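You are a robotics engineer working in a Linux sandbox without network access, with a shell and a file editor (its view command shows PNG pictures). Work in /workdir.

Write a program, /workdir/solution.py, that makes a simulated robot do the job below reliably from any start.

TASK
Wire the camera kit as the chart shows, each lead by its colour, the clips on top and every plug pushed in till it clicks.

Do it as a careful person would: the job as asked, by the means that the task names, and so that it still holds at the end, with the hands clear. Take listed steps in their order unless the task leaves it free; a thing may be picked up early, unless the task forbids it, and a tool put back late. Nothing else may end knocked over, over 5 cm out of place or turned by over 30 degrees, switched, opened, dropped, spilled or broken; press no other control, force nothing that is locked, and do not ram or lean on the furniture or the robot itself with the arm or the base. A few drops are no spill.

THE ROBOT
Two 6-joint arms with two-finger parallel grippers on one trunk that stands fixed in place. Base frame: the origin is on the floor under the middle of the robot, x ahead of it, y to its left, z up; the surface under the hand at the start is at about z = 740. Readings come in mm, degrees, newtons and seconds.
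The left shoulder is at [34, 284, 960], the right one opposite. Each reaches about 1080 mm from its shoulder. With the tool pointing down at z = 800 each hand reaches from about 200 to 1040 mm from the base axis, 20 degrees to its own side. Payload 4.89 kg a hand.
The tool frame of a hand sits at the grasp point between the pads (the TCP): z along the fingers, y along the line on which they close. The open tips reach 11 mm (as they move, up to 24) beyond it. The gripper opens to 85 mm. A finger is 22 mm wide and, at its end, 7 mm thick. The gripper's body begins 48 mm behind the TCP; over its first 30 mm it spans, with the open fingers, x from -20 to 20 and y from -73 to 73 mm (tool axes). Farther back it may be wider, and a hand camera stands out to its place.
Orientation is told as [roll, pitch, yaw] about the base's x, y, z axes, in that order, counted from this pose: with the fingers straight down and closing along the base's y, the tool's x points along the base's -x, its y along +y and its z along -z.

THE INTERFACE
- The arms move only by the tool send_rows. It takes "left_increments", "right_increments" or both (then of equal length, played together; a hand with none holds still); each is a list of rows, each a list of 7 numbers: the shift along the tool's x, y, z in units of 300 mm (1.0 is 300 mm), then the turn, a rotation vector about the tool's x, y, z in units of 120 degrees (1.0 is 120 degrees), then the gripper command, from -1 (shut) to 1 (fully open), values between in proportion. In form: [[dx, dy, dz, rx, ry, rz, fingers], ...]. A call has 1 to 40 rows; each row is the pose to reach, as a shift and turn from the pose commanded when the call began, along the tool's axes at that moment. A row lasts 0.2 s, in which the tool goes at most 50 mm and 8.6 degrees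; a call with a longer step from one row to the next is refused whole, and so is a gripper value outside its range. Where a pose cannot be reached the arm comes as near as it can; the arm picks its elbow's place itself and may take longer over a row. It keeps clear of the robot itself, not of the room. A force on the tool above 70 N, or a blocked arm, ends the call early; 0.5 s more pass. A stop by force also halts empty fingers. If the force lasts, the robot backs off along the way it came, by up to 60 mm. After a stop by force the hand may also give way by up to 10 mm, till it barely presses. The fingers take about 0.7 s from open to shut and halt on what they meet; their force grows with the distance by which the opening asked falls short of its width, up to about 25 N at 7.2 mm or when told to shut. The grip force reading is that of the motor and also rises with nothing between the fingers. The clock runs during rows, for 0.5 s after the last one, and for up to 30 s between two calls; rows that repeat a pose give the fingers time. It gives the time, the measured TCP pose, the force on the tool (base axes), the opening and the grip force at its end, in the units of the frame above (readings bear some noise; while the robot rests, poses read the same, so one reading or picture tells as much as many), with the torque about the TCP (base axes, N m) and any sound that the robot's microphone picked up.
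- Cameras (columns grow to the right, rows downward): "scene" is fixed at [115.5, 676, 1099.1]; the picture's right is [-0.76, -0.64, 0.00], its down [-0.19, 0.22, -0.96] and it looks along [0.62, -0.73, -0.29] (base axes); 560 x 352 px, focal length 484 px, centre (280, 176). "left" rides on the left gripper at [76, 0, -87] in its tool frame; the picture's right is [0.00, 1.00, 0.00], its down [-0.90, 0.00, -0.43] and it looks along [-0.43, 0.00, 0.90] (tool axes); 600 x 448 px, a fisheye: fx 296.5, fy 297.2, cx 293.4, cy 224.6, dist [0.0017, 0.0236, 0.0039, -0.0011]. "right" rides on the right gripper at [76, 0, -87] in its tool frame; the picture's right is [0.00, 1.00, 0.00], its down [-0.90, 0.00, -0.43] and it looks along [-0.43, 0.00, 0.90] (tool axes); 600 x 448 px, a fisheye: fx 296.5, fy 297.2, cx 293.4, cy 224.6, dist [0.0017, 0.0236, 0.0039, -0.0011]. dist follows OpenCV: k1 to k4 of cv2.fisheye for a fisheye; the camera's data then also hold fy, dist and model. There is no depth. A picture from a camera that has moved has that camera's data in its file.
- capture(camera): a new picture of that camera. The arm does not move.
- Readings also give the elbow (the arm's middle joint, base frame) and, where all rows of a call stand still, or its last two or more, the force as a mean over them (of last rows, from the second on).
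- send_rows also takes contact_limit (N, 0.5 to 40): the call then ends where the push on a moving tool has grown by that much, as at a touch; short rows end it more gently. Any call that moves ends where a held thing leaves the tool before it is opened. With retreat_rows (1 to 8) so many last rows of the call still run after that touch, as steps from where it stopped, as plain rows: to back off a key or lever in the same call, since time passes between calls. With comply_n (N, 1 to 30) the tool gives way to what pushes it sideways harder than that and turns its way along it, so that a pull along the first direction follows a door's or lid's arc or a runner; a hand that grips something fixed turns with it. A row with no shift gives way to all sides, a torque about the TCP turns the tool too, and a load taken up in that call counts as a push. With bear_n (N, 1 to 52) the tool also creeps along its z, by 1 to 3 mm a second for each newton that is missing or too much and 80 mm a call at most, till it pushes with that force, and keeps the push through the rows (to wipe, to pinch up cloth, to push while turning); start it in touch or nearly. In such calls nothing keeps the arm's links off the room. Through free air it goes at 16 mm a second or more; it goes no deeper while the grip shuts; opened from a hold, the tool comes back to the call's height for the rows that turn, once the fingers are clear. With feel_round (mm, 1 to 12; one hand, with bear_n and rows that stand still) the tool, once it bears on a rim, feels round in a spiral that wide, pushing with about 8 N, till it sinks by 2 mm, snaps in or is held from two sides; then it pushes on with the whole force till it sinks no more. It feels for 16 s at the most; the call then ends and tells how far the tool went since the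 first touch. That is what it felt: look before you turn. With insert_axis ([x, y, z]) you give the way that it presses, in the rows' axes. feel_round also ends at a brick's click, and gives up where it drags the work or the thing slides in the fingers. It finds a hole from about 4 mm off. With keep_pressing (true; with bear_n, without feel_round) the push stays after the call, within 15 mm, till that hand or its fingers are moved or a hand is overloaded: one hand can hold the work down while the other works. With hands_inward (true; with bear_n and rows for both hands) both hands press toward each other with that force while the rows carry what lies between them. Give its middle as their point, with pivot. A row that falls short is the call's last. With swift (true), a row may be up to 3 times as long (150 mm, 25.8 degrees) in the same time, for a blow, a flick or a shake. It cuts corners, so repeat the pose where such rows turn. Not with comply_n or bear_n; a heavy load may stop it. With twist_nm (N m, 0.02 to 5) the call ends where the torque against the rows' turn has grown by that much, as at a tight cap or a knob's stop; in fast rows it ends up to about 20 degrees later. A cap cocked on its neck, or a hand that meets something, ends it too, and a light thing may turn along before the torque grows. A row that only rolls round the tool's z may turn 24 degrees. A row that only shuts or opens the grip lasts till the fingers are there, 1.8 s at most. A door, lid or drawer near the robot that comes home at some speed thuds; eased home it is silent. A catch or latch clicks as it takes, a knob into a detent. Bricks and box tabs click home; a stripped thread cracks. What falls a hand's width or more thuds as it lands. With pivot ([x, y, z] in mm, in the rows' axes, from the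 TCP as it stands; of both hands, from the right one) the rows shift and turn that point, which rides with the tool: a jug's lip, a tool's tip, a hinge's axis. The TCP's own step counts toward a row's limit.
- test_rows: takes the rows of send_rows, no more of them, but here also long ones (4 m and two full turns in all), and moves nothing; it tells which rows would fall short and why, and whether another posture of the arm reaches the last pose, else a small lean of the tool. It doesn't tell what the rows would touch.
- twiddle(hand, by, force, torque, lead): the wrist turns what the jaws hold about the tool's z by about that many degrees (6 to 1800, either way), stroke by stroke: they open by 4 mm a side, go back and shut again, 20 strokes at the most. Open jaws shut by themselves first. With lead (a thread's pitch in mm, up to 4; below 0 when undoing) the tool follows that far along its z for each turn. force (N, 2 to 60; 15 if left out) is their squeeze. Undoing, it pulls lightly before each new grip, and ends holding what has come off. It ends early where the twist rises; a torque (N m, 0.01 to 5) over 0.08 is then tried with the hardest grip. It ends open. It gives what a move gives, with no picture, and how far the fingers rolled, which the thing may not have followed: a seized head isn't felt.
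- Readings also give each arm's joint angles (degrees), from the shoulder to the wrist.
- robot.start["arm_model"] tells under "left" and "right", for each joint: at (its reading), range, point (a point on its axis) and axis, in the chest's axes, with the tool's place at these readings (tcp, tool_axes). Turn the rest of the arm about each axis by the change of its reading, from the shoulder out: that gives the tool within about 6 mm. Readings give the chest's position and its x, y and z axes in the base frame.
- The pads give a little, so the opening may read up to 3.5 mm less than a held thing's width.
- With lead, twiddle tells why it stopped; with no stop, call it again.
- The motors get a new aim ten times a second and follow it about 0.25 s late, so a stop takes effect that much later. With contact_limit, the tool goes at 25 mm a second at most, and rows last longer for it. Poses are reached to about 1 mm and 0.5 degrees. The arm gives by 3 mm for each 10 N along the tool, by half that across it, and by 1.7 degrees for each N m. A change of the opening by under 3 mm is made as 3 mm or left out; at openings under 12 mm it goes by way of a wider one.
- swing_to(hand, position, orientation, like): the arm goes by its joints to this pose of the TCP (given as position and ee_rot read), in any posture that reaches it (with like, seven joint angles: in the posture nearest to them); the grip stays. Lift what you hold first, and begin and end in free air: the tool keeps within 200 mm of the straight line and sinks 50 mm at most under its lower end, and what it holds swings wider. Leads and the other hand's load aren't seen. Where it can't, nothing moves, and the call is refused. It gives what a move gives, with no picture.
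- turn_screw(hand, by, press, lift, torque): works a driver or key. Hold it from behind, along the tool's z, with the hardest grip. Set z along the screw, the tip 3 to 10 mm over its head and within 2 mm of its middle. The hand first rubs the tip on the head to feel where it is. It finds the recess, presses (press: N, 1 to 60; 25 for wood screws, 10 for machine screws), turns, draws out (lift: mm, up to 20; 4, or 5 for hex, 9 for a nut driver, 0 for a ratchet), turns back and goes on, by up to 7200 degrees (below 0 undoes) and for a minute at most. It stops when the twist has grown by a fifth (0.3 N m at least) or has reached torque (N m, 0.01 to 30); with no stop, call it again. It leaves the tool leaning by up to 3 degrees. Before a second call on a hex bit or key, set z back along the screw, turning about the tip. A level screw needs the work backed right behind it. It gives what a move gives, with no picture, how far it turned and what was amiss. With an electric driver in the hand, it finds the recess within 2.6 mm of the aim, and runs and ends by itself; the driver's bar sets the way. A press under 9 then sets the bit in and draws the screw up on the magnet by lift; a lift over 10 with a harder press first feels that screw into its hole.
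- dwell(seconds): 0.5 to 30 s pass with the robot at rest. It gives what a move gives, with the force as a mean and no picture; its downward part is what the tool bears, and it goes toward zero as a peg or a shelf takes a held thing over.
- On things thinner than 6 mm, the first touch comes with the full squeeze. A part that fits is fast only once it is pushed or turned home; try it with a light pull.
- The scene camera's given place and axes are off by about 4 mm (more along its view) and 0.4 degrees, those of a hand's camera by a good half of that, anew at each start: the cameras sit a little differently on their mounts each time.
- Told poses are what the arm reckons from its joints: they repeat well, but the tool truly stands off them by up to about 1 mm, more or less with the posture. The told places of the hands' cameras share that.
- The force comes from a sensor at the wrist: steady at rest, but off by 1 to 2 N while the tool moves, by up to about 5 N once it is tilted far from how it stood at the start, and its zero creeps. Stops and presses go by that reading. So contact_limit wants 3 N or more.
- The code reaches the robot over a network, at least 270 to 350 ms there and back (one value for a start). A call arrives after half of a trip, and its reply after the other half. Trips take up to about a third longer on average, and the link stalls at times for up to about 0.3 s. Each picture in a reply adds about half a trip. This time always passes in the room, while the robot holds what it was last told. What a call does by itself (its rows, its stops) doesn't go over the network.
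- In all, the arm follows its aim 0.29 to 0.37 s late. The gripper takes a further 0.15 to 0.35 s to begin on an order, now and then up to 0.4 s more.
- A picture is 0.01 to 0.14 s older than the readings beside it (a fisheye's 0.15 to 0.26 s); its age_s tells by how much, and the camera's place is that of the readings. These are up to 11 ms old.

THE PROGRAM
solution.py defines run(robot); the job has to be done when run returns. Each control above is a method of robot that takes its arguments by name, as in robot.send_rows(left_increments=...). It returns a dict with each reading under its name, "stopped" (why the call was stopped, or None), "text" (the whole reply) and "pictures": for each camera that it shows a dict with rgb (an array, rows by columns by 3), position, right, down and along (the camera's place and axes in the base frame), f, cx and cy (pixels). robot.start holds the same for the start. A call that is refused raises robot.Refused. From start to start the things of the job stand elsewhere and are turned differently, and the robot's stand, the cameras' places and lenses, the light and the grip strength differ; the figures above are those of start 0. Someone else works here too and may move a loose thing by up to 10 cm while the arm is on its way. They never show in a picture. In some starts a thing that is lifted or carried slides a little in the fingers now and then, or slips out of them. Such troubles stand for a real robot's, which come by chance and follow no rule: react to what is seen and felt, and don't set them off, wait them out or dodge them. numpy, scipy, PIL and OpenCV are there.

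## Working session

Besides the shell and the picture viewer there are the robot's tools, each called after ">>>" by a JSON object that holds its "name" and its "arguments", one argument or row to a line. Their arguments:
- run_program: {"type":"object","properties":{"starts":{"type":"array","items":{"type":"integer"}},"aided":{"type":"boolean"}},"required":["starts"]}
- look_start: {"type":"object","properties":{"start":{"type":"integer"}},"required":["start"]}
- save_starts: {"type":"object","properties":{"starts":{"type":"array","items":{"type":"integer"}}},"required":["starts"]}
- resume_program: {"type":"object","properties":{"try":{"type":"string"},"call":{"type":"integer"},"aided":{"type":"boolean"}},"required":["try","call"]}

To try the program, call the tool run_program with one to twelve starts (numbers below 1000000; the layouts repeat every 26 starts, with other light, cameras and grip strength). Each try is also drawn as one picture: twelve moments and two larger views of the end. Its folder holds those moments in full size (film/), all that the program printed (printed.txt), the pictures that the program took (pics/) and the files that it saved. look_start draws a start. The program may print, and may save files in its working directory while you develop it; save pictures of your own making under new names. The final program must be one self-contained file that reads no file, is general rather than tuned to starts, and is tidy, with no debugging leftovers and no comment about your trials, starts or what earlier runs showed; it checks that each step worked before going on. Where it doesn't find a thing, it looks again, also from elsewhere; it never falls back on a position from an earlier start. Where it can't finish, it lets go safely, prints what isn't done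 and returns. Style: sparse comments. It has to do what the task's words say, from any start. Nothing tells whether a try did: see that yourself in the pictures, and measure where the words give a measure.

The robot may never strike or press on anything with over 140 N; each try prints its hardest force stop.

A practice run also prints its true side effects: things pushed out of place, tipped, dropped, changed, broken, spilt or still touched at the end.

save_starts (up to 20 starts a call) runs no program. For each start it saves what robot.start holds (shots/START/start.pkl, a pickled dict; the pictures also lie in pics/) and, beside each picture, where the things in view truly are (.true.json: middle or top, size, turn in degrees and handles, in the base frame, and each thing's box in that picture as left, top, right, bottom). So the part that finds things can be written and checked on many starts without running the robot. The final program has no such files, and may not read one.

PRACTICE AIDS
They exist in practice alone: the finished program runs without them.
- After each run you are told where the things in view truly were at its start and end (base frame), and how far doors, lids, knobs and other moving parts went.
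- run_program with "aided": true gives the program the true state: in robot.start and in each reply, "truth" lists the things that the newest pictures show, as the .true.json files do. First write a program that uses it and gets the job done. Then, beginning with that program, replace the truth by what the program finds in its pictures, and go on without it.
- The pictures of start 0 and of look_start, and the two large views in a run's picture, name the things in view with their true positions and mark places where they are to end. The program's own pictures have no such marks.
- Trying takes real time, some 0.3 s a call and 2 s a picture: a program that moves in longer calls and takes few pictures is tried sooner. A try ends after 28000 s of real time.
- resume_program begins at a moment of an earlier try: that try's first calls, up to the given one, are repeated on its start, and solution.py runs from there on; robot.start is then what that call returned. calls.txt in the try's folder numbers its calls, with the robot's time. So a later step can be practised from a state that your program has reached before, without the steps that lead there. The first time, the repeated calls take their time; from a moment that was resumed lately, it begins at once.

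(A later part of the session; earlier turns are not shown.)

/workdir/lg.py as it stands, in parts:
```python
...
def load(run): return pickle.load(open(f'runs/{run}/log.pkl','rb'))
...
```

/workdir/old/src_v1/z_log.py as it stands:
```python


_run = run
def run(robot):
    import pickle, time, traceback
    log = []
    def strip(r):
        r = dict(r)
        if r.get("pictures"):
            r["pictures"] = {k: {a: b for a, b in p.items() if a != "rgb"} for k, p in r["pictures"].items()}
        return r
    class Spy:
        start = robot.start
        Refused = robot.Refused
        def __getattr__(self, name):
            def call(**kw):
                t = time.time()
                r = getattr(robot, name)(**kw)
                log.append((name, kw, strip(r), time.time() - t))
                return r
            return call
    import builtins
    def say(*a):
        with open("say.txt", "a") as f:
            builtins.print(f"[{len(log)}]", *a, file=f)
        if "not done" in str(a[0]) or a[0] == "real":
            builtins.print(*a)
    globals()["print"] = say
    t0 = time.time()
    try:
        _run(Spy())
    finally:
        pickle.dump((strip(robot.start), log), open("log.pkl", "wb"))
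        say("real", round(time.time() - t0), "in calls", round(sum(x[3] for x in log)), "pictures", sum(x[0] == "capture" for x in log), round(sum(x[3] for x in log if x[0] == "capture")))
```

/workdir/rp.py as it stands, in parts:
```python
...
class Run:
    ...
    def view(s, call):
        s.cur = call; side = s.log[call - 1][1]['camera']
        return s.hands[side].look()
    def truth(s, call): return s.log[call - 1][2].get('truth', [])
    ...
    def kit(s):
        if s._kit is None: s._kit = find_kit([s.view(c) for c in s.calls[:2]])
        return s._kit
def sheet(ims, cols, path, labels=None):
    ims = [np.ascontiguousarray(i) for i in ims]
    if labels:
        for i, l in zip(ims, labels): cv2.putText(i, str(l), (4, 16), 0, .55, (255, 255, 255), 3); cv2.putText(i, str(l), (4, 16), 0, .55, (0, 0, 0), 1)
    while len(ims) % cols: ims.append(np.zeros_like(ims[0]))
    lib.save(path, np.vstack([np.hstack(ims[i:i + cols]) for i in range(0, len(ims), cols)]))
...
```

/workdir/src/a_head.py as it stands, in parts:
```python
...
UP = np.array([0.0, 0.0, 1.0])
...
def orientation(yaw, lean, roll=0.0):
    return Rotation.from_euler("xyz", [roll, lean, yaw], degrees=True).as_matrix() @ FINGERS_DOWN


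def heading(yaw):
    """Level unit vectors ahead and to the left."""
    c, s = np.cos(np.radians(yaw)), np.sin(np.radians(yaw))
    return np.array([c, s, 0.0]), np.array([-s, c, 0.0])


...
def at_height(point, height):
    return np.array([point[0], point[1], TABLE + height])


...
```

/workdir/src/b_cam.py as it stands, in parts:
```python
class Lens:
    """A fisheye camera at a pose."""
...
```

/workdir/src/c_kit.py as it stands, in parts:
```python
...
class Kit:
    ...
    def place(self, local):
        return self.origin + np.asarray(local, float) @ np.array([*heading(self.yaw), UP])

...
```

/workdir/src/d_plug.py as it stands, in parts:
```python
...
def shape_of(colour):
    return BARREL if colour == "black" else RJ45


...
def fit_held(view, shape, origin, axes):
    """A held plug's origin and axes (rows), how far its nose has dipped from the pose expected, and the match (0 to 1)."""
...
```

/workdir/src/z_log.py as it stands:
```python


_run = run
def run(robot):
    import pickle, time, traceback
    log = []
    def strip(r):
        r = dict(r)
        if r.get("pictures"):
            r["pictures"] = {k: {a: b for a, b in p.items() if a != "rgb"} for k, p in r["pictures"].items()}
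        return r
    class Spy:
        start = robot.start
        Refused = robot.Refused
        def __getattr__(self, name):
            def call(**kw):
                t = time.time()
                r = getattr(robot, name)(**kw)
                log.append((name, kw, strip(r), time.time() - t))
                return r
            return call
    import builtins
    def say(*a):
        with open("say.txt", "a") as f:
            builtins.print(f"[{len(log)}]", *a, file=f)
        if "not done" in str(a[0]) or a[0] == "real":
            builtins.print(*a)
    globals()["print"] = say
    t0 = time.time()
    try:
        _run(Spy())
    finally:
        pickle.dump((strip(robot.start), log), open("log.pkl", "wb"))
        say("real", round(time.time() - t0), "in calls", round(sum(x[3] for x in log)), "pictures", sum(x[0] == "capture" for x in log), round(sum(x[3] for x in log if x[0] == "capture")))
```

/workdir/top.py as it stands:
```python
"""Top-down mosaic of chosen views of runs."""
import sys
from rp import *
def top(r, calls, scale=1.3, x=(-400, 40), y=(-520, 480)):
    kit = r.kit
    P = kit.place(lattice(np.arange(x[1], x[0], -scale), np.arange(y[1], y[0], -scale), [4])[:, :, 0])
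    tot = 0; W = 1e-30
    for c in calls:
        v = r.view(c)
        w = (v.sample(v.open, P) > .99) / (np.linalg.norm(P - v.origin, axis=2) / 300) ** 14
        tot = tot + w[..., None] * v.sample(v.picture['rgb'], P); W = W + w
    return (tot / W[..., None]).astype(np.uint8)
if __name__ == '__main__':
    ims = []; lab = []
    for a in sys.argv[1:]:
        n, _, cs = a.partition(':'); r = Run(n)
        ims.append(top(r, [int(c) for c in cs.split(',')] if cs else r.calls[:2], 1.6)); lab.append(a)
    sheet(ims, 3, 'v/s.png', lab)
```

```bash
cd /workdir; cut -c1-200 runs/014_start4/say.txt; echo; cut -c1-170 runs/014_start8/say.txt | grep -v -e '  in 0 0' -e 'home 0' | head -150
```

```text
[6] red 0 [('port 1', [-34.0, -44.0], 8, 0.88, False), ('DOOR', [-48.0, 79.0], 4, 0.89, False)]
[8]   close [-34.8 -46.6] 6 0.88 1 ('left', 0, -5.0)
[12]   take -0.5 14.0
[14]   nose moved [-0.2  0.  -0.7] dip -1.5 match 0.85 socket [-3.6 -1.3  0. ] 1.0 True 0.98
[16]   in 0 0 7.1 [-5.3 -0.2  0.9] []
[17]   home 0 [13.5  0.2  0.1] [-24.8   1.3   4.7] ['snap']
[24] red 0 [('DOOR', [-48.0, 79.0], 4, 0.89, False)]
[26]   close [-48.7  80.9] 6 0.88 0 ('left', 0, -5.0)
[30]   take -0.4 14.0
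[32]   nose moved [-0.4 -0.1 -0.4] dip -1.0 match 0.7 socket [-3.9 -0.2  0. ] 1.0 True 0.88
[34]   in 0 0 7.0 [-3.9 -0.5  0.2] []
[35]   home 0 [14.2 -0.  -0.4] [-22.5   0.4   5.1] ['snap']
[40] green 0 [('port 4', [-119.0, -137.0], 12, 0.89, False), ('TILL', [-150.0, 59.0], 38, 0.81, True)]
[40]   pull plan green [-317. -118.] -71 [-120.    0.] cost 0.94 177
[42]   cable [-318. -118.] -71 0.96 0
[46]   take 0.0 3.6
[47]   pull stopped [-0.2 -0.7  0.5] stopped in row 5 (left hand): the force on the tool changed by as much as was asked; the commanded pose now lies on the row's line, as far along as the tool got
[53] yellow 0 [('YARD', [-165.0, 218.0], 19, 0.83, False), ('port 2', [-125.0, 94.0], 16, 0.87, False)]
[55]   close [-166.   218.9] 22 0.85 40 ('left', 6, -5.0)
[59]   take -0.2 14.0
[61]   nose moved [-0.1 -0.  -2. ] dip -1.0 match 0.76 socket [-3.7 -1.   0. ] 1.0 True 0.8
[63]   in 0 0 5.9 [-7.7 -0.2  1.8] []
[64]   home 0 [12.7 -0.2 -0.9] [-28.3   0.3   8.2] ['snap']
[69] yellow 0 [('port 2', [-126.0, 94.0], 17, 0.86, False)]
[71]   close [-124.8   95.4] 19 0.87 0 ('left', 0, -5.0)
[75]   take -0.3 14.0
[77]   nose moved [ 0.4  0.1 -2. ] dip -1.2 match 0.82 socket [-2.8 -1.1  0. ] 0.98 True 0.66
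[79]   in 0 0 0.2 [-0.8 -0.5  1.4] []
[81]   in 0 2.5 5.4 [-7.1  0.5 -1. ] []
[82]   home 0 [11.7 -0.1  0.8] [-29.1   3.8   2.9] ['snap']
[88] black 0 [('SUPPLY', [-214.0, -374.0], -29, 0.89, False), ('DC IN', [-151.0, -263.0], -28, 0.9, False)]
[90]   close [-213.4 -374.8] -29 0.95 0 ('right', 0, -5.0)
[94]   take -0.2 12.7
[96]   nose moved [ 0.8 -0.  -0.3] dip -0.8 match 0.72 socket [-2.4 -0.4  0. ] 1.0 True 0.52
[105] blue 0 [('UPLINK', [-46.0, -186.0], -10, 0.89, False), ('RECORDER', [-65.0, -313.0], -10, 0.89, False)]
[107]   close [ -43.8 -186.5] -9 0.89 0 ('right', 0, -5.0)
[111]   take -0.1 14.0
[113]   nose moved [ 2.6  0.  -2.8] dip 0.3 match 0.84 socket [-2.4 -2.7  0. ] 1.0 True 0.62
[115]   in 0 0 -1.0 [-1.2 -0.7  3.3] []
[117]   in 0 2.5 5.2 [-1.6  0.2 -1.1] []
[118]   home 0 [10.5  0.2  2. ] [-1.6 -1.1 -2.6] ['snap']
[122] blue 0 [('RECORDER', [-65.0, -313.0], -7, 0.86, False)]
[124]   close [ -64.2 -313.2] -7 0.88 0 ('right', 0, -5.0)
[128]   take -0.3 14.0
[130]   nose moved [ 1.7  0.1 -2. ] dip -0.0 match 0.84 socket [-3.  -0.9  0. ] 1.0 True 0.54
[132]   in 0 0 6.1 [-7.8 -1.1  2.9] []
[133]   home 0 [12.2  0.3  0.7] [-30.2  -3.    7.8] ['snap']
[138] green 1 [('port 4', [-150.0, -148.0], 6, 0.88, False), ('TILL', [-157.0, 19.0], 18, 0.75, True)]
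[138]   pull plan green [-346.  -77.] 68 [-85.  85.] cost 0.55 189
[140]   cable [-347.  -77.] 68 0.98 0
[144]   take 0.0 3.6
[150] black 1 [('SUPPLY', [-129.0, -437.0], -4, 0.91, False), ('DC IN', [-122.0, -227.0], 23, 0.83, True)]
[150]   pull plan black [-318. -365.] -78 [-64. -64.] cost 0.36 195
[152]   cable [-319. -365.] -82 0.89 0
[156]   take 0.0 4.0
[162] green 2 [('port 4', [-238.0, -113.0], -21, 0.87, False), ('TILL', [-231.0, 17.0], -11, 0.89, False)]
[164]   close [-238.  -113.6] -21 0.9 0 ('right', 0, -5.0)
[168]   take 0.0 14.0
[170]   nose moved [ 1.4  0.2 -1.7] dip -0.6 match 0.83 socket [-2.6 -1.2  0. ] 0.96 True 0.65
[172]   in 0 0 0.4 [-0.7 -0.4  0.2] []
[174]   in 0 2.5 5.8 [-7.6 -1.3 -0.4] []
[175]   home 0 [12.   0.7  1. ] [-28.9  -4.4   2.9] ['snap']
[180] green 0 [('TILL', [-198.0, 38.0], 23, 0.88, False)]
[183]   close [-197.7   37.5] 22 0.89 0 ('left', 0, -5.0)
[187]   take -0.2 14.0
[189]   nose moved [ 0.2 -0.1 -0.5] dip -1.0 match 0.71 socket [-4.  -2.1  0. ] 1.0 True 0.95
[191]   in 0 0 6.6 [-4.1 -1.6  0.6] []
[192]   home 0 [14.1 -0.1 -0.4] [-20.9   0.1   3.8] ['snap']
[198] black 2 [('SUPPLY', [-194.0, -451.0], 16, 0.9, False), ('DC IN', [-200.0, -270.0], 30, 0.85, True)]
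[200]   close [-194.7 -451.1] 17 0.94 0 ('right', 0, -5.0)
[204]   take -0.2 12.7
[206]   nose moved [ 0.5 -0.1 -0.5] dip -1.0 match 0.69 socket [-2.6 -0.4  0. ] 1.0 True 0.46
[208]   in 0 0 3.9 [-0.9 -0.5 -0.1] []
[209]   home 0 [ 9.2 -0.1 -0.2] [-1.5 -0.7  0.7] ['snap']
[213] black 0 [('DC IN', [-202.0, -271.0], 31, 0.86, True)]
[213]   pull plan black [-279. -348.] 64 [ -0. -65.] cost 0.38 189
[215]   cable [-280. -348.] 60 0.92 0
[219]   take 0.0 3.2
[225] black 1 [('DC IN', [-230.0, -314.0], 62, 0.89, False)]
[227]   close [-231.1 -314. ] 62 0.94 0 ('right', 0, -5.0)
[231]   take -0.2 12.7
[233]   nose moved [ 0.3 -0.1 -0.5] dip -2.1 match 0.73 socket [-2.9 -1.3  0. ] 1.0 True 0.62
[235]   in 0 0 3.8 [ 0.9 -1.8  2.2] []
[236]   home 0 [ 9.8 -0.2 -1. ] [-1.5 -1.4  0.6] ['snap']
[244] real 1338 in calls 1286 pictures 47 112

[6] red 0 [('port 1', [-60.0, -61.0], -8, 0.89, False), ('DOOR', [-35.0, 65.0], -11, 0.89, False)]
[8]   close [-58.5 -60.3] -11 0.88 0 ('left', 0, -5.0)
[12]   take 0.1 14.0
[14]   nose moved [-1.2  0.  -0.6] dip -1.3 match 0.84 socket [-0.3  1.9  0. ] 0.96 True 0.72
[18]   in 0 2.5 5.8 [-4.6 -0.8 -5.3] []
[26] red 0 [('DOOR', [-36.0, 67.0], -14, 0.88, False)]
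[28]   close [-36.4  66.8] -13 0.87 0 ('left', 0, -5.0)
[32]   take 0.3 14.0
[34]   nose moved [-1.3 -0.1 -0.3] dip -0.6 match 0.73 socket [-3.1  1.8  0. ] 1.0 True 0.76
[42] yellow 0 [('YARD', [-228.0, 46.0], -147, 0.6, True), ('port 2', [-164.0, 81.0], 26, 0.83, True)]
[42]   pull plan yellow [-373.   45.] -67 [-85.  85.] cost 1.19 48
[44]   cable [-372.   46.] -67 0.99 0
[48]   take 0.4 3.5
[54] green 0 [('TILL', [-201.0, 71.0], -8, 0.87, False), ('port 4', [-148.0, -101.0], -23, 0.86, False)]
[56]   close [-199.   70.] -11 0.88 16 None
[56]   pull plan green [-349.  -21.] -45 [-23. -87.] cost 0.43 135
[58]   cable [-349.  -21.] -49 0.98 0
[62]   take 0.4 3.5
[68] green 1 [('TILL', [-232.0, 54.0], 28, 0.87, False), ('port 4', [-166.0, -100.0], 11, 0.89, False)]
[70]   close [-230.2   53.7] 27 0.88 38 None
[70]   pull plan green [-373. -110.] -50 [  31. -116.] cost 0.63 135
[73]   cable [-373. -109.] -50 0.97 0
[77]   take 0.3 3.2
[83] black 0 [('SUPPLY', [-104.0, -409.0], 5, 0.91, False), ('DC IN', [-117.0, -281.0], 6, 0.89, False)]
[85]   close [-102.1 -407.8] 6 0.95 0 ('right', 0, -5.0)
[89]   take -0.1 12.7
[91]   nose moved [ 0.2  0.  -0.1] dip -0.4 match 0.76 socket [2.9 1.6 0. ] 1.0 True 0.53
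[98] green 2 [('port 4', [-185.0, -129.0], 54, 0.89, False), ('TILL', [-255.0, -8.0], 54, 0.89, False)]
[100]   close [-182.9 -128.6] 56 0.91 0 ('right', 0, -5.0)
[104]   take 0.0 14.0
[106]   nose moved [-1.5  0.1 -0.5] dip -0.5 match 0.82 socket [-0.2  1.2  0. ] 1.0 True 0.61
[114] green 0 [('TILL', [-219.0, 32.0], 46, 0.88, False)]
[117]   close [-216.7   31.1] 47 0.88 16 None
[117]   pull plan green [-274. -135.] -20 [ 45. -78.] cost 0.89 126
[120]   cable [-273. -134.] -20 0.98 0
[124]   take 0.2 3.5
[130] green 1 [('TILL', [-229.0, -26.0], 77, 0.87, False)]
[133]   close [-227.4  -25. ] 77 0.87 78 None
[133]   pull plan green [-249. -204.] -40 [150. -40.] cost 1.55 71
[136]   cable [-248. -202.] -36 0.94 0
[140]   take 0.3 3.2
[146] green 2 [('TILL', [-183.0, -79.0], 102, 0.88, True)]
[146]   pull plan green [-144. -258.] -31 [ 39. -10.] cost 4.65 29
[148]   cable [-142. -256.] -31 0.96 0
[152]   take 0.4 4.1
[158] green 3 [('TILL', [-171.0, -96.0], 100, 0.87, True)]
[158]   pull plan green [ -66. -261.] 36 [-35.  20.] cost 5.81 35
[160]   cable [ -65. -262.] 36 0.94 0
[164]   take 0.4 3.5
[172] yellow 1 [('YARD', [-283.0, -108.0], 89, 0.0, True), ('port 2', [-186.0, -108.0], 90, 0.87, True)]
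[172]   pull plan yellow [-275. -272.] -59 [-116.  -31.] cost 1.36 75
[174]   cable [-273. -271.] -55 0.99 0
[178]   take 0.1 3.2
[184] green 4 [('TILL', [-222.0, -131.0], 55, 0.87, False)]
[187]   close [-219.5 -128.9] 56 0.9 102 None
[187]   pull plan green [-246. -263.] -53 [116. -31.] cost 1.98 51
[190]   cable [-244. -262.] -45 0.91 0
[194]   take 0.2 3.5
[202] yellow 2 [('YARD', [-309.0, -125.0], 96, 0.91, False), ('port 2', [-208.0, -193.0], 128, 0.86, True)]
[205]   close [-308.7 -127.2] 100 0.86 0 ('left', 0, -5.0)
[209]   take 0.2 14.0
[211]   nose moved [-2.1 -0.2 -0.4] dip -0.6 match 0.71 socket [-1.7  1.8  0. ] 1.0 True 0.72
[219] yellow 0 [('port 2', [-120.0, -57.0], 9, 0.85, True)]
[219]   pull plan yellow [-228.   -2.] -68 [-45.  78.] cost 0.35 138
[221]   cable [-228.   -1.] -64 0.99 0
[225]   take 0.5 2.7
[231] yellow 1 [('port 2', [-157.0, 14.0], 6, 0.83, True)]
[231]   pull plan yellow [-247.   35.] -51 [-60. 104.] cost 0.44 149
[233]   cable [-247.   35.] -51 0.99 0
[237]   take 0.4 3.2
[243] yellow 2 [('port 2', [-217.0, 115.0], 19, 0.8, True)]
[243]   pull plan yellow [-299.  196.] 58 [23. 87.] cost 0.62 81
[245]   cable [-298.  196.] 58 1.0 0
[249]   take 0.4 3.5
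[255] green 5 [('TILL', [-167.0, 148.0], 3, 0.88, True)]
[255]   pull plan green [-262.   56.] 88 [ -31. -116.] cost 0.4 171
[257]   cable [-261.   56.] 88 1.0 0
[261]   take 0.2 3.5
[267] yellow 3 [('port 2', [-204.0, 38.0], 19, 0.86, True)]
[267]   pull plan yellow [-291.  128.] 63 [ 0. 65.] cost 0.25 155
[269]   cable [-291.  128.] 63 1.0 0
[273]   take 0.4 3.5
[282] blue 0 [('UPLINK', [-46.0, -175.0], 22, 0.86, False), ('RECORDER', [-33.0, -300.0], 24, 0.84, False)]
[284]   close [ -42.4 -173.7] 23 0.9 0 ('right', 0, -5.0)
[288]   take -0.1 14.0
[290]   nose moved [ 0.4  0.1 -1.1] dip 0.5 match 0.85 socket [ 0.4 -0.5  0. ] 1.0 True 0.7
[294]   in 0 2.5 5.8 [-5.   1.7 -4.4] []
[300] blue 0 [('RECORDER', [-33.0, -297.0], -2, 0.82, False)]
[302]   close [ -28.  -295.2] 1 0.88 0 ('right', 0, -5.0)
[306]   take 0.0 14.0
[308]   nose moved [-0.1 -0.  -0.5] dip -0.3 match 0.87 socket [1.2 1.2 0. ] 1.0 True 0.62
[317] yellow 4 [('port 2', [-200.0, 72.0], -4, 0.86, True)]
[317]   pull plan yellow [-290.  179.] 70 [23. 87.] cost 0.52 166
[319]   cable [-290.  179.] 70 1.0 0
[323]   take 0.4 3.5
[329] green 6 [('TILL', [-183.0, 111.0], -26, 0.88, True)]
[329]   pull plan green [-273.   40.] -81 [-17. -63.] cost 0.28 87
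[331]   cable [-272.   40.] -81 0.98 0
[335]   take 0.2 3.5
[341] yellow 5 [('port 2', [-209.0, 82.0], 22, 0.86, True)]
[341]   pull plan yellow [-288.  180.] 55 [17. 63.] cost 0.45 168
[343]   cable [-288.  180.] 55 1.0 0
[347]   take 0.4 3.5
[353] green 7 [('TILL', [-191.0, 84.0], -35, 0.88, False)]
[355]   close [-189.6   83. ] -35 0.85 120 ('left', 0, -5.0)
[357]   no hold 13.3 19.7
[361] yellow 6 [('port 2', [-199.0, 106.0], -7, 0.84, True)]
[361]   pull plan yellow [-287.  177.] -84 [ 0. 90.] cost 0.64 175
[363]   cable [-287.  177.] -84 1.0 0
[367]   take 0.3 2.7
[374] black 1 [('SUPPLY', [-132.0, -439.0], -1, 0.91, False), ('DC IN', [-139.0, -226.0], 36, 0.87, True)]
[374]   pull plan black [-326. -384.] -79 [-64. -64.] cost 0.38 198
[376]   cable [-324. -383.] -79 0.89 0
[380]   take 0.2 3.5
[386] green 8 [('TILL', [-179.0, 237.0], 43, 0.89, False)]
[389]   close [-177.2  236.9] 43 0.87 0 ('left', 0, -5.0)
[393]   take 0.0 14.0
[395]   nose moved [-0.  -0.  -1.4] dip 0.1 match 0.67 socket [-1.1  0.4  0. ] 1.0 True 0.87
[403] yellow 7 [('port 2', [-341.0, 236.0], -99, 0.79, False)]
[405]   close [-340.1  234.5] -97 0.84 8 ('left', 0, -5.0)
[409]   take 0.0 14.0
[411]   nose moved [ 0.1 -0.1 -2.9] dip -3.5 match 0.8 socket [-0.   1.9  0. ] 0.94 True 0.64
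[415]   in 0 2.5 6.0 [-7.5  1.5 -1. ] []
[422] black 2 [('SUPPLY', [-200.0, -457.0], 19, 0.9, False), ('DC IN', [-216.0, -284.0], 31, 0.89, False)]
[424]   close [-197.6 -456.3] 20 0.94 0 ('right', 0, -5.0)
[428]   take -0.1 12.7
[430]   nose moved [-0.   0.   0.2] dip -0.3 match 0.76 socket [2.7 1.5 0. ] 1.0 True 0.42
[437] black 3 [('SUPPLY', [-131.0, -439.0], 12, 0.88, False), ('DC IN', [-213.0, -277.0], 44, 0.9, False)]
[439]   close [-129.  -438.4] 13 0.93 0 ('right', 0, -5.0)
[443]   take 0.0 12.7
[445]   nose moved [-0.5  0.   0.1] dip -0.7 match 0.76 socket [2.5 1.4 0. ] 1.0 True 0.51
[452] black 4 [('SUPPLY', [-131.0, -439.0], 11, 0.88, False), ('DC IN', [-212.0, -274.0], 45, 0.88, False)]
[454]   close [-129.  -438.6] 12 0.94 0 ('right', 0, -5.0)
[458]   take 0.1 12.7
[460]   nose moved [-0.2  0.   0.1] dip -0.8 match 0.78 socket [2.3 1.6 0. ] 1.0 True 0.47
[467] black 5 [('SUPPLY', [-132.0, -439.0], 11, 0.89, False), ('DC IN', [-211.0, -272.0], 45, 0.89, False)]
[469]   close [-129.5 -438.9] 11 0.93 0 ('right', 0, -5.0)
[473]   take -0.1 12.7
[475]   nose moved [-0.4  0.   0.1] dip -0.5 match 0.76 socket [2.7 1.7 0. ] 1.0 True 0.45
[482] black 6 [('SUPPLY', [-130.0, -439.0], 10, 0.9, False), ('DC IN', [-210.0, -270.0], 45, 0.9, False)]
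[484]   close [-127.5 -438.6] 11 0.94 0 ('right', 0, -5.0)
[488]   take 0.0 12.7
[490]   nose moved [0.2 0.1 0.2] dip 0.0 match 0.75 socket [2.8 1.5 0. ] 1.0 True 0.42
[497] black 7 [('SUPPLY', [-131.0, -439.0], 9, 0.91, False), ('DC IN', [-208.0, -268.0], 44, 0.89, False)]
[499]   close [-128.7 -438.6] 10 0.93 0 ('right', 0, -5.0)
[503]   take 0.1 12.7
[505]   nose moved [-0.3  0.  -0.3] dip -0.6 match 0.76 socket [2.4 1.4 0. ] 1.0 True 0.47
[512] black 8 [('SUPPLY', [-131.0, -438.0], 9, 0.89, False), ('DC IN', [-207.0, -265.0], 44, 0.9, False)]
[514]   close [-128.1 -438.1] 9 0.94 0 ('right', 0, -5.0)
[518]   take 0.0 12.7
```

```bash
cd /workdir && cat > seq.py <<'EOF'
"""Top-down pictures of the wide looks of a run between two calls, with the planned pulls."""
import sys, re
from rp import *
from top import top
def main(name, a, b, y=(-400,400), scale=1.8, cols=4, hover=False):
    r = Run(name); kit = r.kit; ims=[]; lab=[]
    say = open(f'runs/{name}/say.txt').read().splitlines()
    plans = {}
    for l in say:
        m = re.match(r'\[(\d+)\]\s+pull plan (\w+) \[\s*(\S+)\s+(\S+?)\s*\] (\S+) \[\s*(\S+)\s+(\S+?)\s*\]', l)
        if m: plans[int(m[1])] = (m[2], np.array([float(m[3]), float(m[4])]), np.array([float(m[6]), float(m[7])]))
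    heads = {int(m[1]): m[2] for l in say for m in [re.match(r'\[(\d+)\] (\w+ \d+)', l)] if m}
    calls = [c for c in r.calls if a <= c <= b]
    high = [c for c in calls if r.log[c-1][2]['pictures'][r.log[c-1][1]['camera']]['position'][2] > (900 if hover else 1050)]
    for c, nxt in zip(high, high[1:] + [b + 5]):
        im = np.ascontiguousarray(top(r, [c], scale, (-450, 20), y))
        px = lambda p: (int((y[1] - p[1]) / scale), int((20 - p[0]) / scale))
        for k, (col, s, mv) in plans.items():
            if c <= k < nxt: cv2.arrowedLine(im, px(s), px(s + mv), (255, 0, 255), 1, tipLength=0.1)
        ims.append(im); lab.append(f'{c} ' + ' '.join(v for k, v in heads.items() if c <= k < nxt))
    sheet(ims, cols, 'v/s.png', lab)
if __name__ == '__main__':
    A = sys.argv
    main(A[1], int(A[2]), int(A[3]), (float(A[4]), float(A[5])) if len(A) > 4 else (-400, 400), hover=len(A) > 6)
EOF
python3 seq.py 014_start8 36 345 -380 400
python3 - <<'EOF'
z = open('/workdir/src/z_log.py').read()
z = z.replace("                t = time.time()\n", "                t = time.time()\n                if log and log[-1][2].get('t', 0) > 900:\n                    raise SystemExit('debug cap')\n")
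z = z.replace("        _run(Spy())\n    finally:", "        _run(Spy())\n    except SystemExit:\n        say('not done: debug cap')\n    finally:")
open('/workdir/src/z_log.py', 'w').write(z)
EOF
```

```text
(no output)
```

View /workdir/v/s.png

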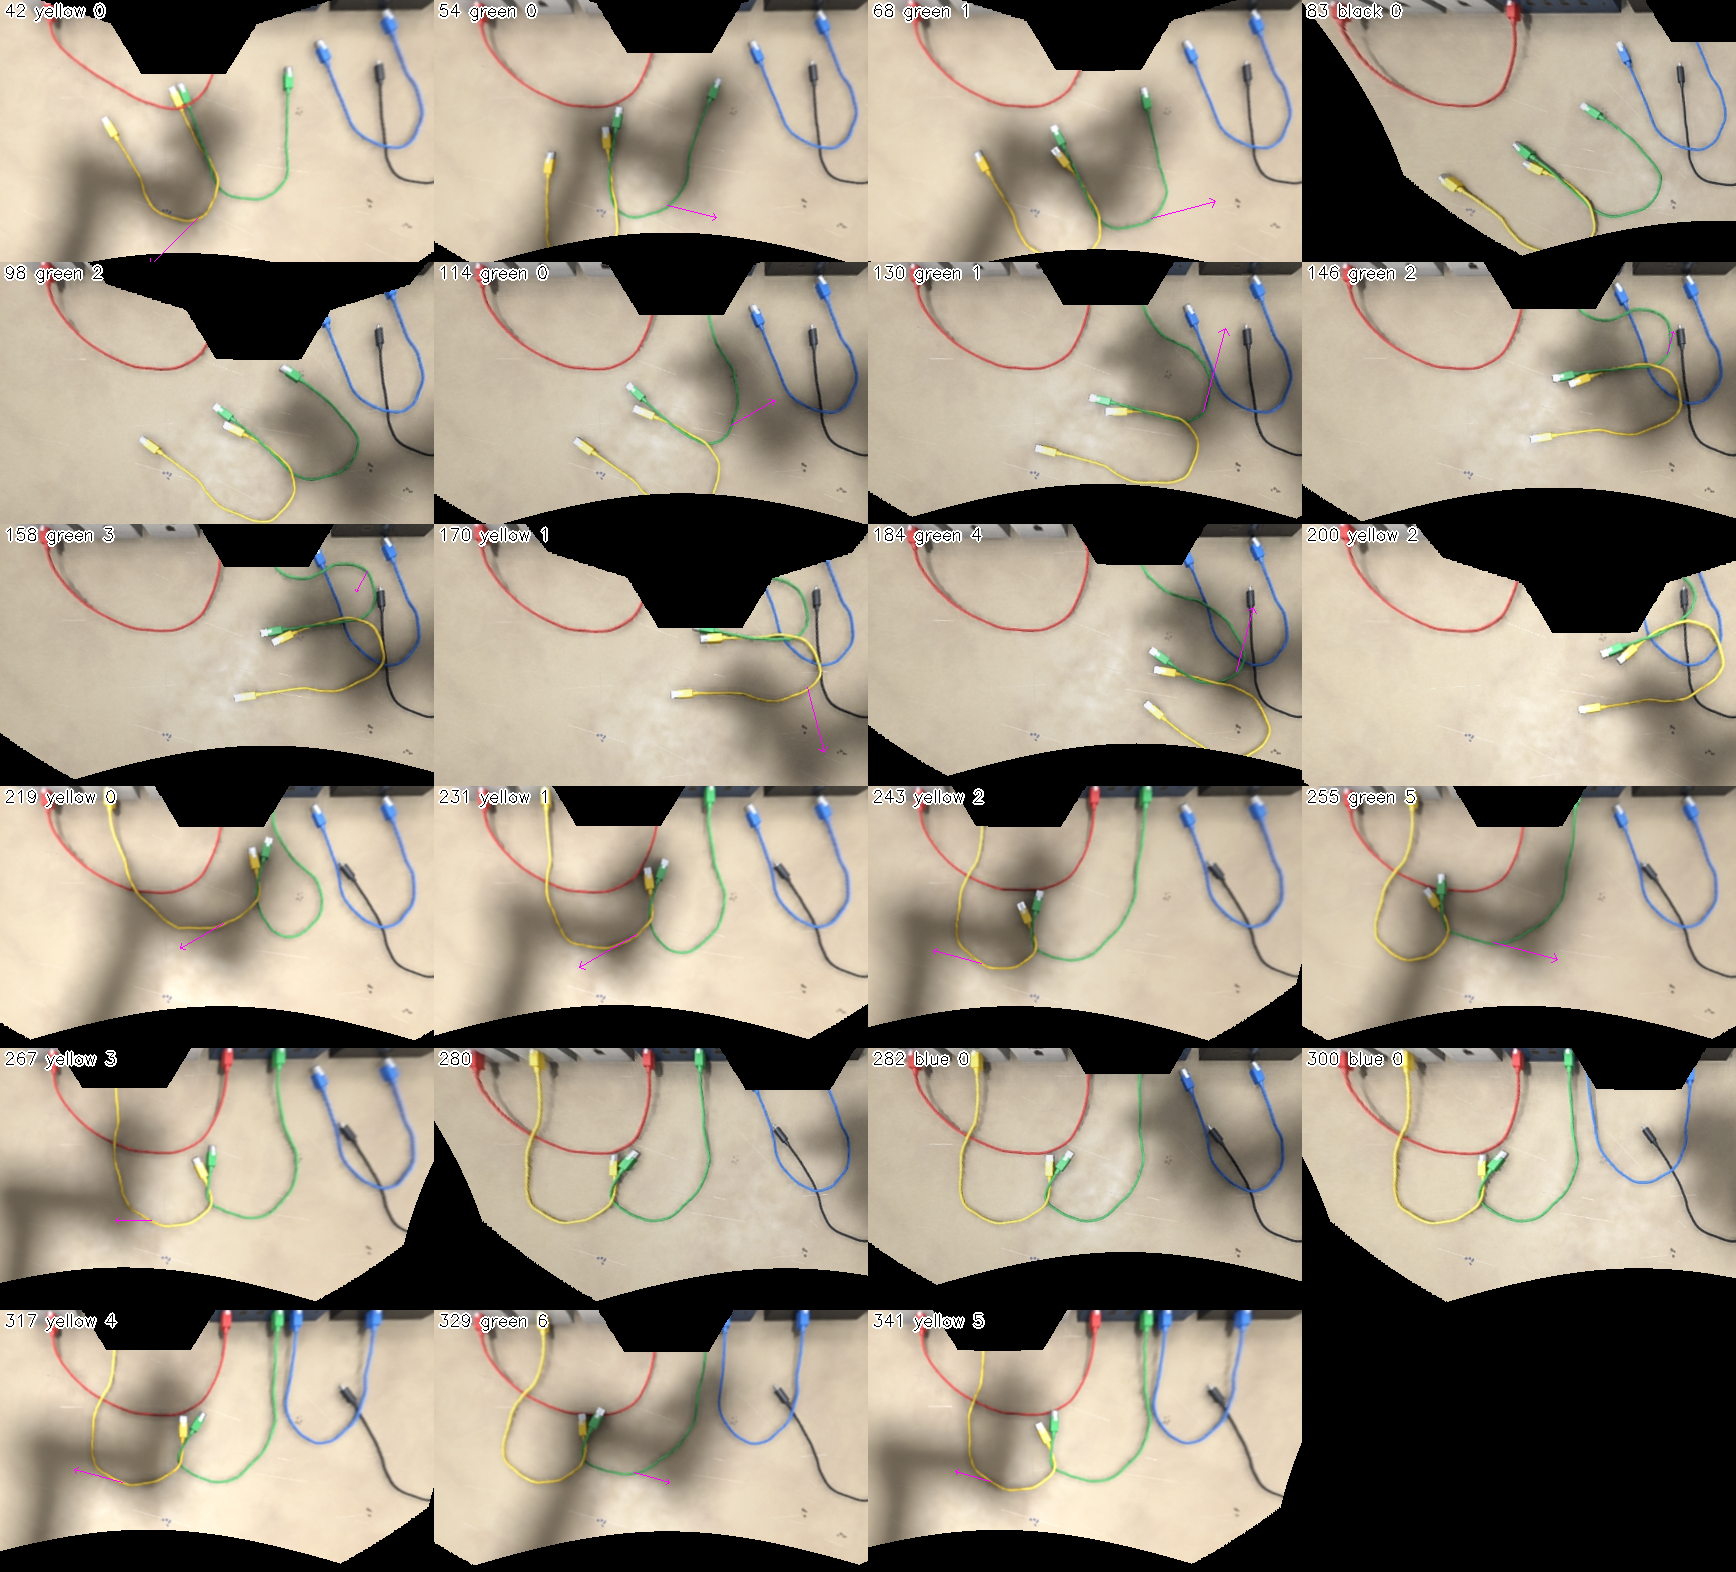

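```bash
cd /workdir && cat > ds2.py <<'EOF'
"""Standoff views with the expected in-hand pose and the truth."""
import sys
from rp import *
out=[]
for d in sorted(sum((glob.glob('runs/'+a+'*') for a in sys.argv[1:]),[])):
    r=Run(d[5:]); say=open(d+'/say.txt').read().splitlines(); last=None; n=0
    for l in say:
        m=re.match(r'\[(\d+)\]\s+close \[\s*(\S+)\s+(\S+?)\s*\] .*, (-?[\d.]+)\)$',l)
        if m: last=m
        m2=re.match(r'\[(\d+)\]\s+take',l)
        if m2: tk=int(m2[1])
        m3=re.match(r'\[(\d+)\]\s+nose moved',l)
        if m3 and n<14:
            c=int(m3[1]); v=r.view(c); side=r.log[c-1][1]['camera']; g=r.log[tk-1][2]
            pl=[t for t in r.truth(c) if 'plug' in t['name']]
            if not pl: continue
            t=min(pl,key=lambda t:np.linalg.norm(np.array(t['centre'])-v.tcp+[0,0,19])); col=t['name'].split()[0]
            ro,le,ya=g[side+'_ee_rot']; tool=orientation(ya,le,ro); at=r.kit.place([float(last[2]),float(last[3]),0])
            origin=tool.T@(at_height(at,shape_of(col).half_height)-np.array(g[side+'_position']))*[1,0,1]
            out.append(dict(run=r.name,call=c,picture=v.picture,origin=v.origin,axes=v.axes,tcp=v.tcp,tool=v.tool,truth=t,colour=col,o=origin,ax=orientation(0,float(last[4])),side=side)); n+=1
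pickle.dump(out,open('v/held2.pkl','wb')); print(len(out))
EOF
python3 ds2.py 014
cat > t11.py <<'EOF'
from rp import *
D = pickle.load(open('v/held2.pkl', 'rb'))
for d in D:
    t=d['truth']; v=Lens(d['picture'], d['origin'], d['axes']); sh=shape_of(d['colour'])
    o0=d['tcp']+d['tool']@d['o']; a0=d['ax']@d['tool'].T
    o,ax,dip,m=fit_held(v,sh,o0,a0)
    pitch = np.radians(90 - t['tilt']); f = heading(t['yaw'] + 90)[0] * np.cos(pitch) - UP * np.sin(pitch)
    nose = np.array(t['centre']) + (sh.tip - (5.3 if sh.keyed else 3.6)) * f
    print(d['run'], d['call'], d['side'], d['colour'], 'prior err', (o0+sh.tip*a0[0]-nose).round(1), 'fit err', (o+sh.tip*ax[0]-nose).round(1), 'dip', round(dip,1), 90-t['tilt'], 'cam', ((d['origin']-d['tcp'])@d['tool']).round(1))
EOF
python3 t11.py
```

```text
25
014_start4 14 left red prior err [-0.6  0.1 -1. ] fit err [-0.6  0.1 -0.2] dip -1.5 0 cam [ 74.8   2.8 -81.4]
014_start4 32 left red prior err [-0.4  0.5 -1. ] fit err [ 0.2  0.5 -0.8] dip -1.1 -1 cam [ 74.8   2.8 -81.4]
014_start4 61 left yellow prior err [-1.2  0.2 -0.6] fit err [-1.2  0.2  1.3] dip -1.0 -1 cam [ 74.8   2.8 -81.4]
014_start4 77 left yellow prior err [-0.2  0.1 -1.1] fit err [-0.8  0.2  0.8] dip -1.2 -1 cam [ 74.8   2.8 -81.4]
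014_start4 96 right black prior err [ 0.5 -0.3  0.1] fit err [-0.5 -0.3  0.4] dip -0.8 0 cam [ 77.2   0.9 -87.1]
014_start4 113 right blue prior err [ 0.9 -0.1  0.5] fit err [-2.  -0.1  3.2] dip 0.4 1 cam [ 77.2   0.9 -87.1]
014_start4 130 right blue prior err [ 0.9  0.5 -1. ] fit err [-1.   0.6  0.9] dip -0.0 0 cam [ 77.2   0.9 -87.1]
014_start4 170 right green prior err [ 0.4  0.  -0. ] fit err [-1.2  0.2  1.6] dip -0.6 0 cam [ 77.2   0.9 -87.1]
014_start4 189 left green prior err [ 0.9  0.3 -0.5] fit err [0.2 0.2 0.3] dip -0.8 0 cam [ 74.8   2.8 -81.4]
014_start4 206 right black prior err [ 0.1 -0.4  0.4] fit err [-0.4 -0.4  0.8] dip -1.0 0 cam [ 77.2   0.9 -87.1]
014_start4 233 right black prior err [-0.1  0.5  0.1] fit err [-0.7  0.4  0.8] dip -2.1 0 cam [ 77.2   0.9 -87.1]
014_start8 14 left red prior err [-0.5  0.  -1.2] fit err [ 0.5  0.  -0.5] dip -1.3 0 cam [ 73.7   2.2 -87.6]
014_start8 34 left red prior err [-0.4 -0.2 -0.7] fit err [ 0.9 -0.3 -0.3] dip -0.7 0 cam [ 73.7   2.2 -87.6]
014_start8 91 right black prior err [ 0.3 -0.6 -0.4] fit err [ 0.2 -0.6 -0.4] dip -0.4 0 cam [ 75.1   2.4 -86.1]
014_start8 106 right green prior err [-1.3 -0.7 -0.3] fit err [ 0.6 -0.7  0. ] dip -0.6 0 cam [ 75.1   2.4 -86.1]
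014_start8 211 left yellow prior err [-1.8 -0.3 -0.1] fit err [ 0.2 -0.5  0.5] dip -0.9 0 cam [ 73.7   2.2 -87.6]
014_start8 290 right blue prior err [ 0.6 -0.5 -1. ] fit err [-0.1 -0.4  0.2] dip 0.6 0 cam [ 75.1   2.4 -86.1]
014_start8 308 right blue prior err [ 0.3 -0.6 -0.2] fit err [ 0.4 -0.6  0.3] dip -0.3 0 cam [ 75.1   2.4 -86.1]
014_start8 395 left green prior err [-0.4 -0.4 -0.6] fit err [-0.7 -0.3  1. ] dip 0.2 0 cam [ 73.7   2.2 -87.6]
014_start8 411 left yellow prior err [-0.5  0.1 -1.6] fit err [-0.8  0.   1.3] dip -3.5 -3 cam [ 73.7   2.2 -87.6]
014_start8 430 right black prior err [-0.  -0.6  0.4] fit err [ 0.1 -0.5  0.2] dip -0.2 0 cam [ 75.1   2.4 -86.1]
014_start8 445 right black prior err [-0.5 -0.7  0.5] fit err [-0.1 -0.7  0.4] dip -0.6 0 cam [ 75.1   2.4 -86.1]
014_start8 460 right black prior err [-0.3  0.2  0.1] fit err [-0.1  0.2 -0. ] dip -0.7 0 cam [ 75.1   2.4 -86.1]
014_start8 475 right black prior err [ 0.2 -0.2  0.2] fit err [ 0.5 -0.2  0.2] dip -0.4 0 cam [ 75.1   2.4 -86.1]
014_start8 490 right black prior err [ 0.2  0.3 -0. ] fit err [ 0.3  0.4 -0.3] dip -0.3 0 cam [ 75.1   2.4 -86.1]
```

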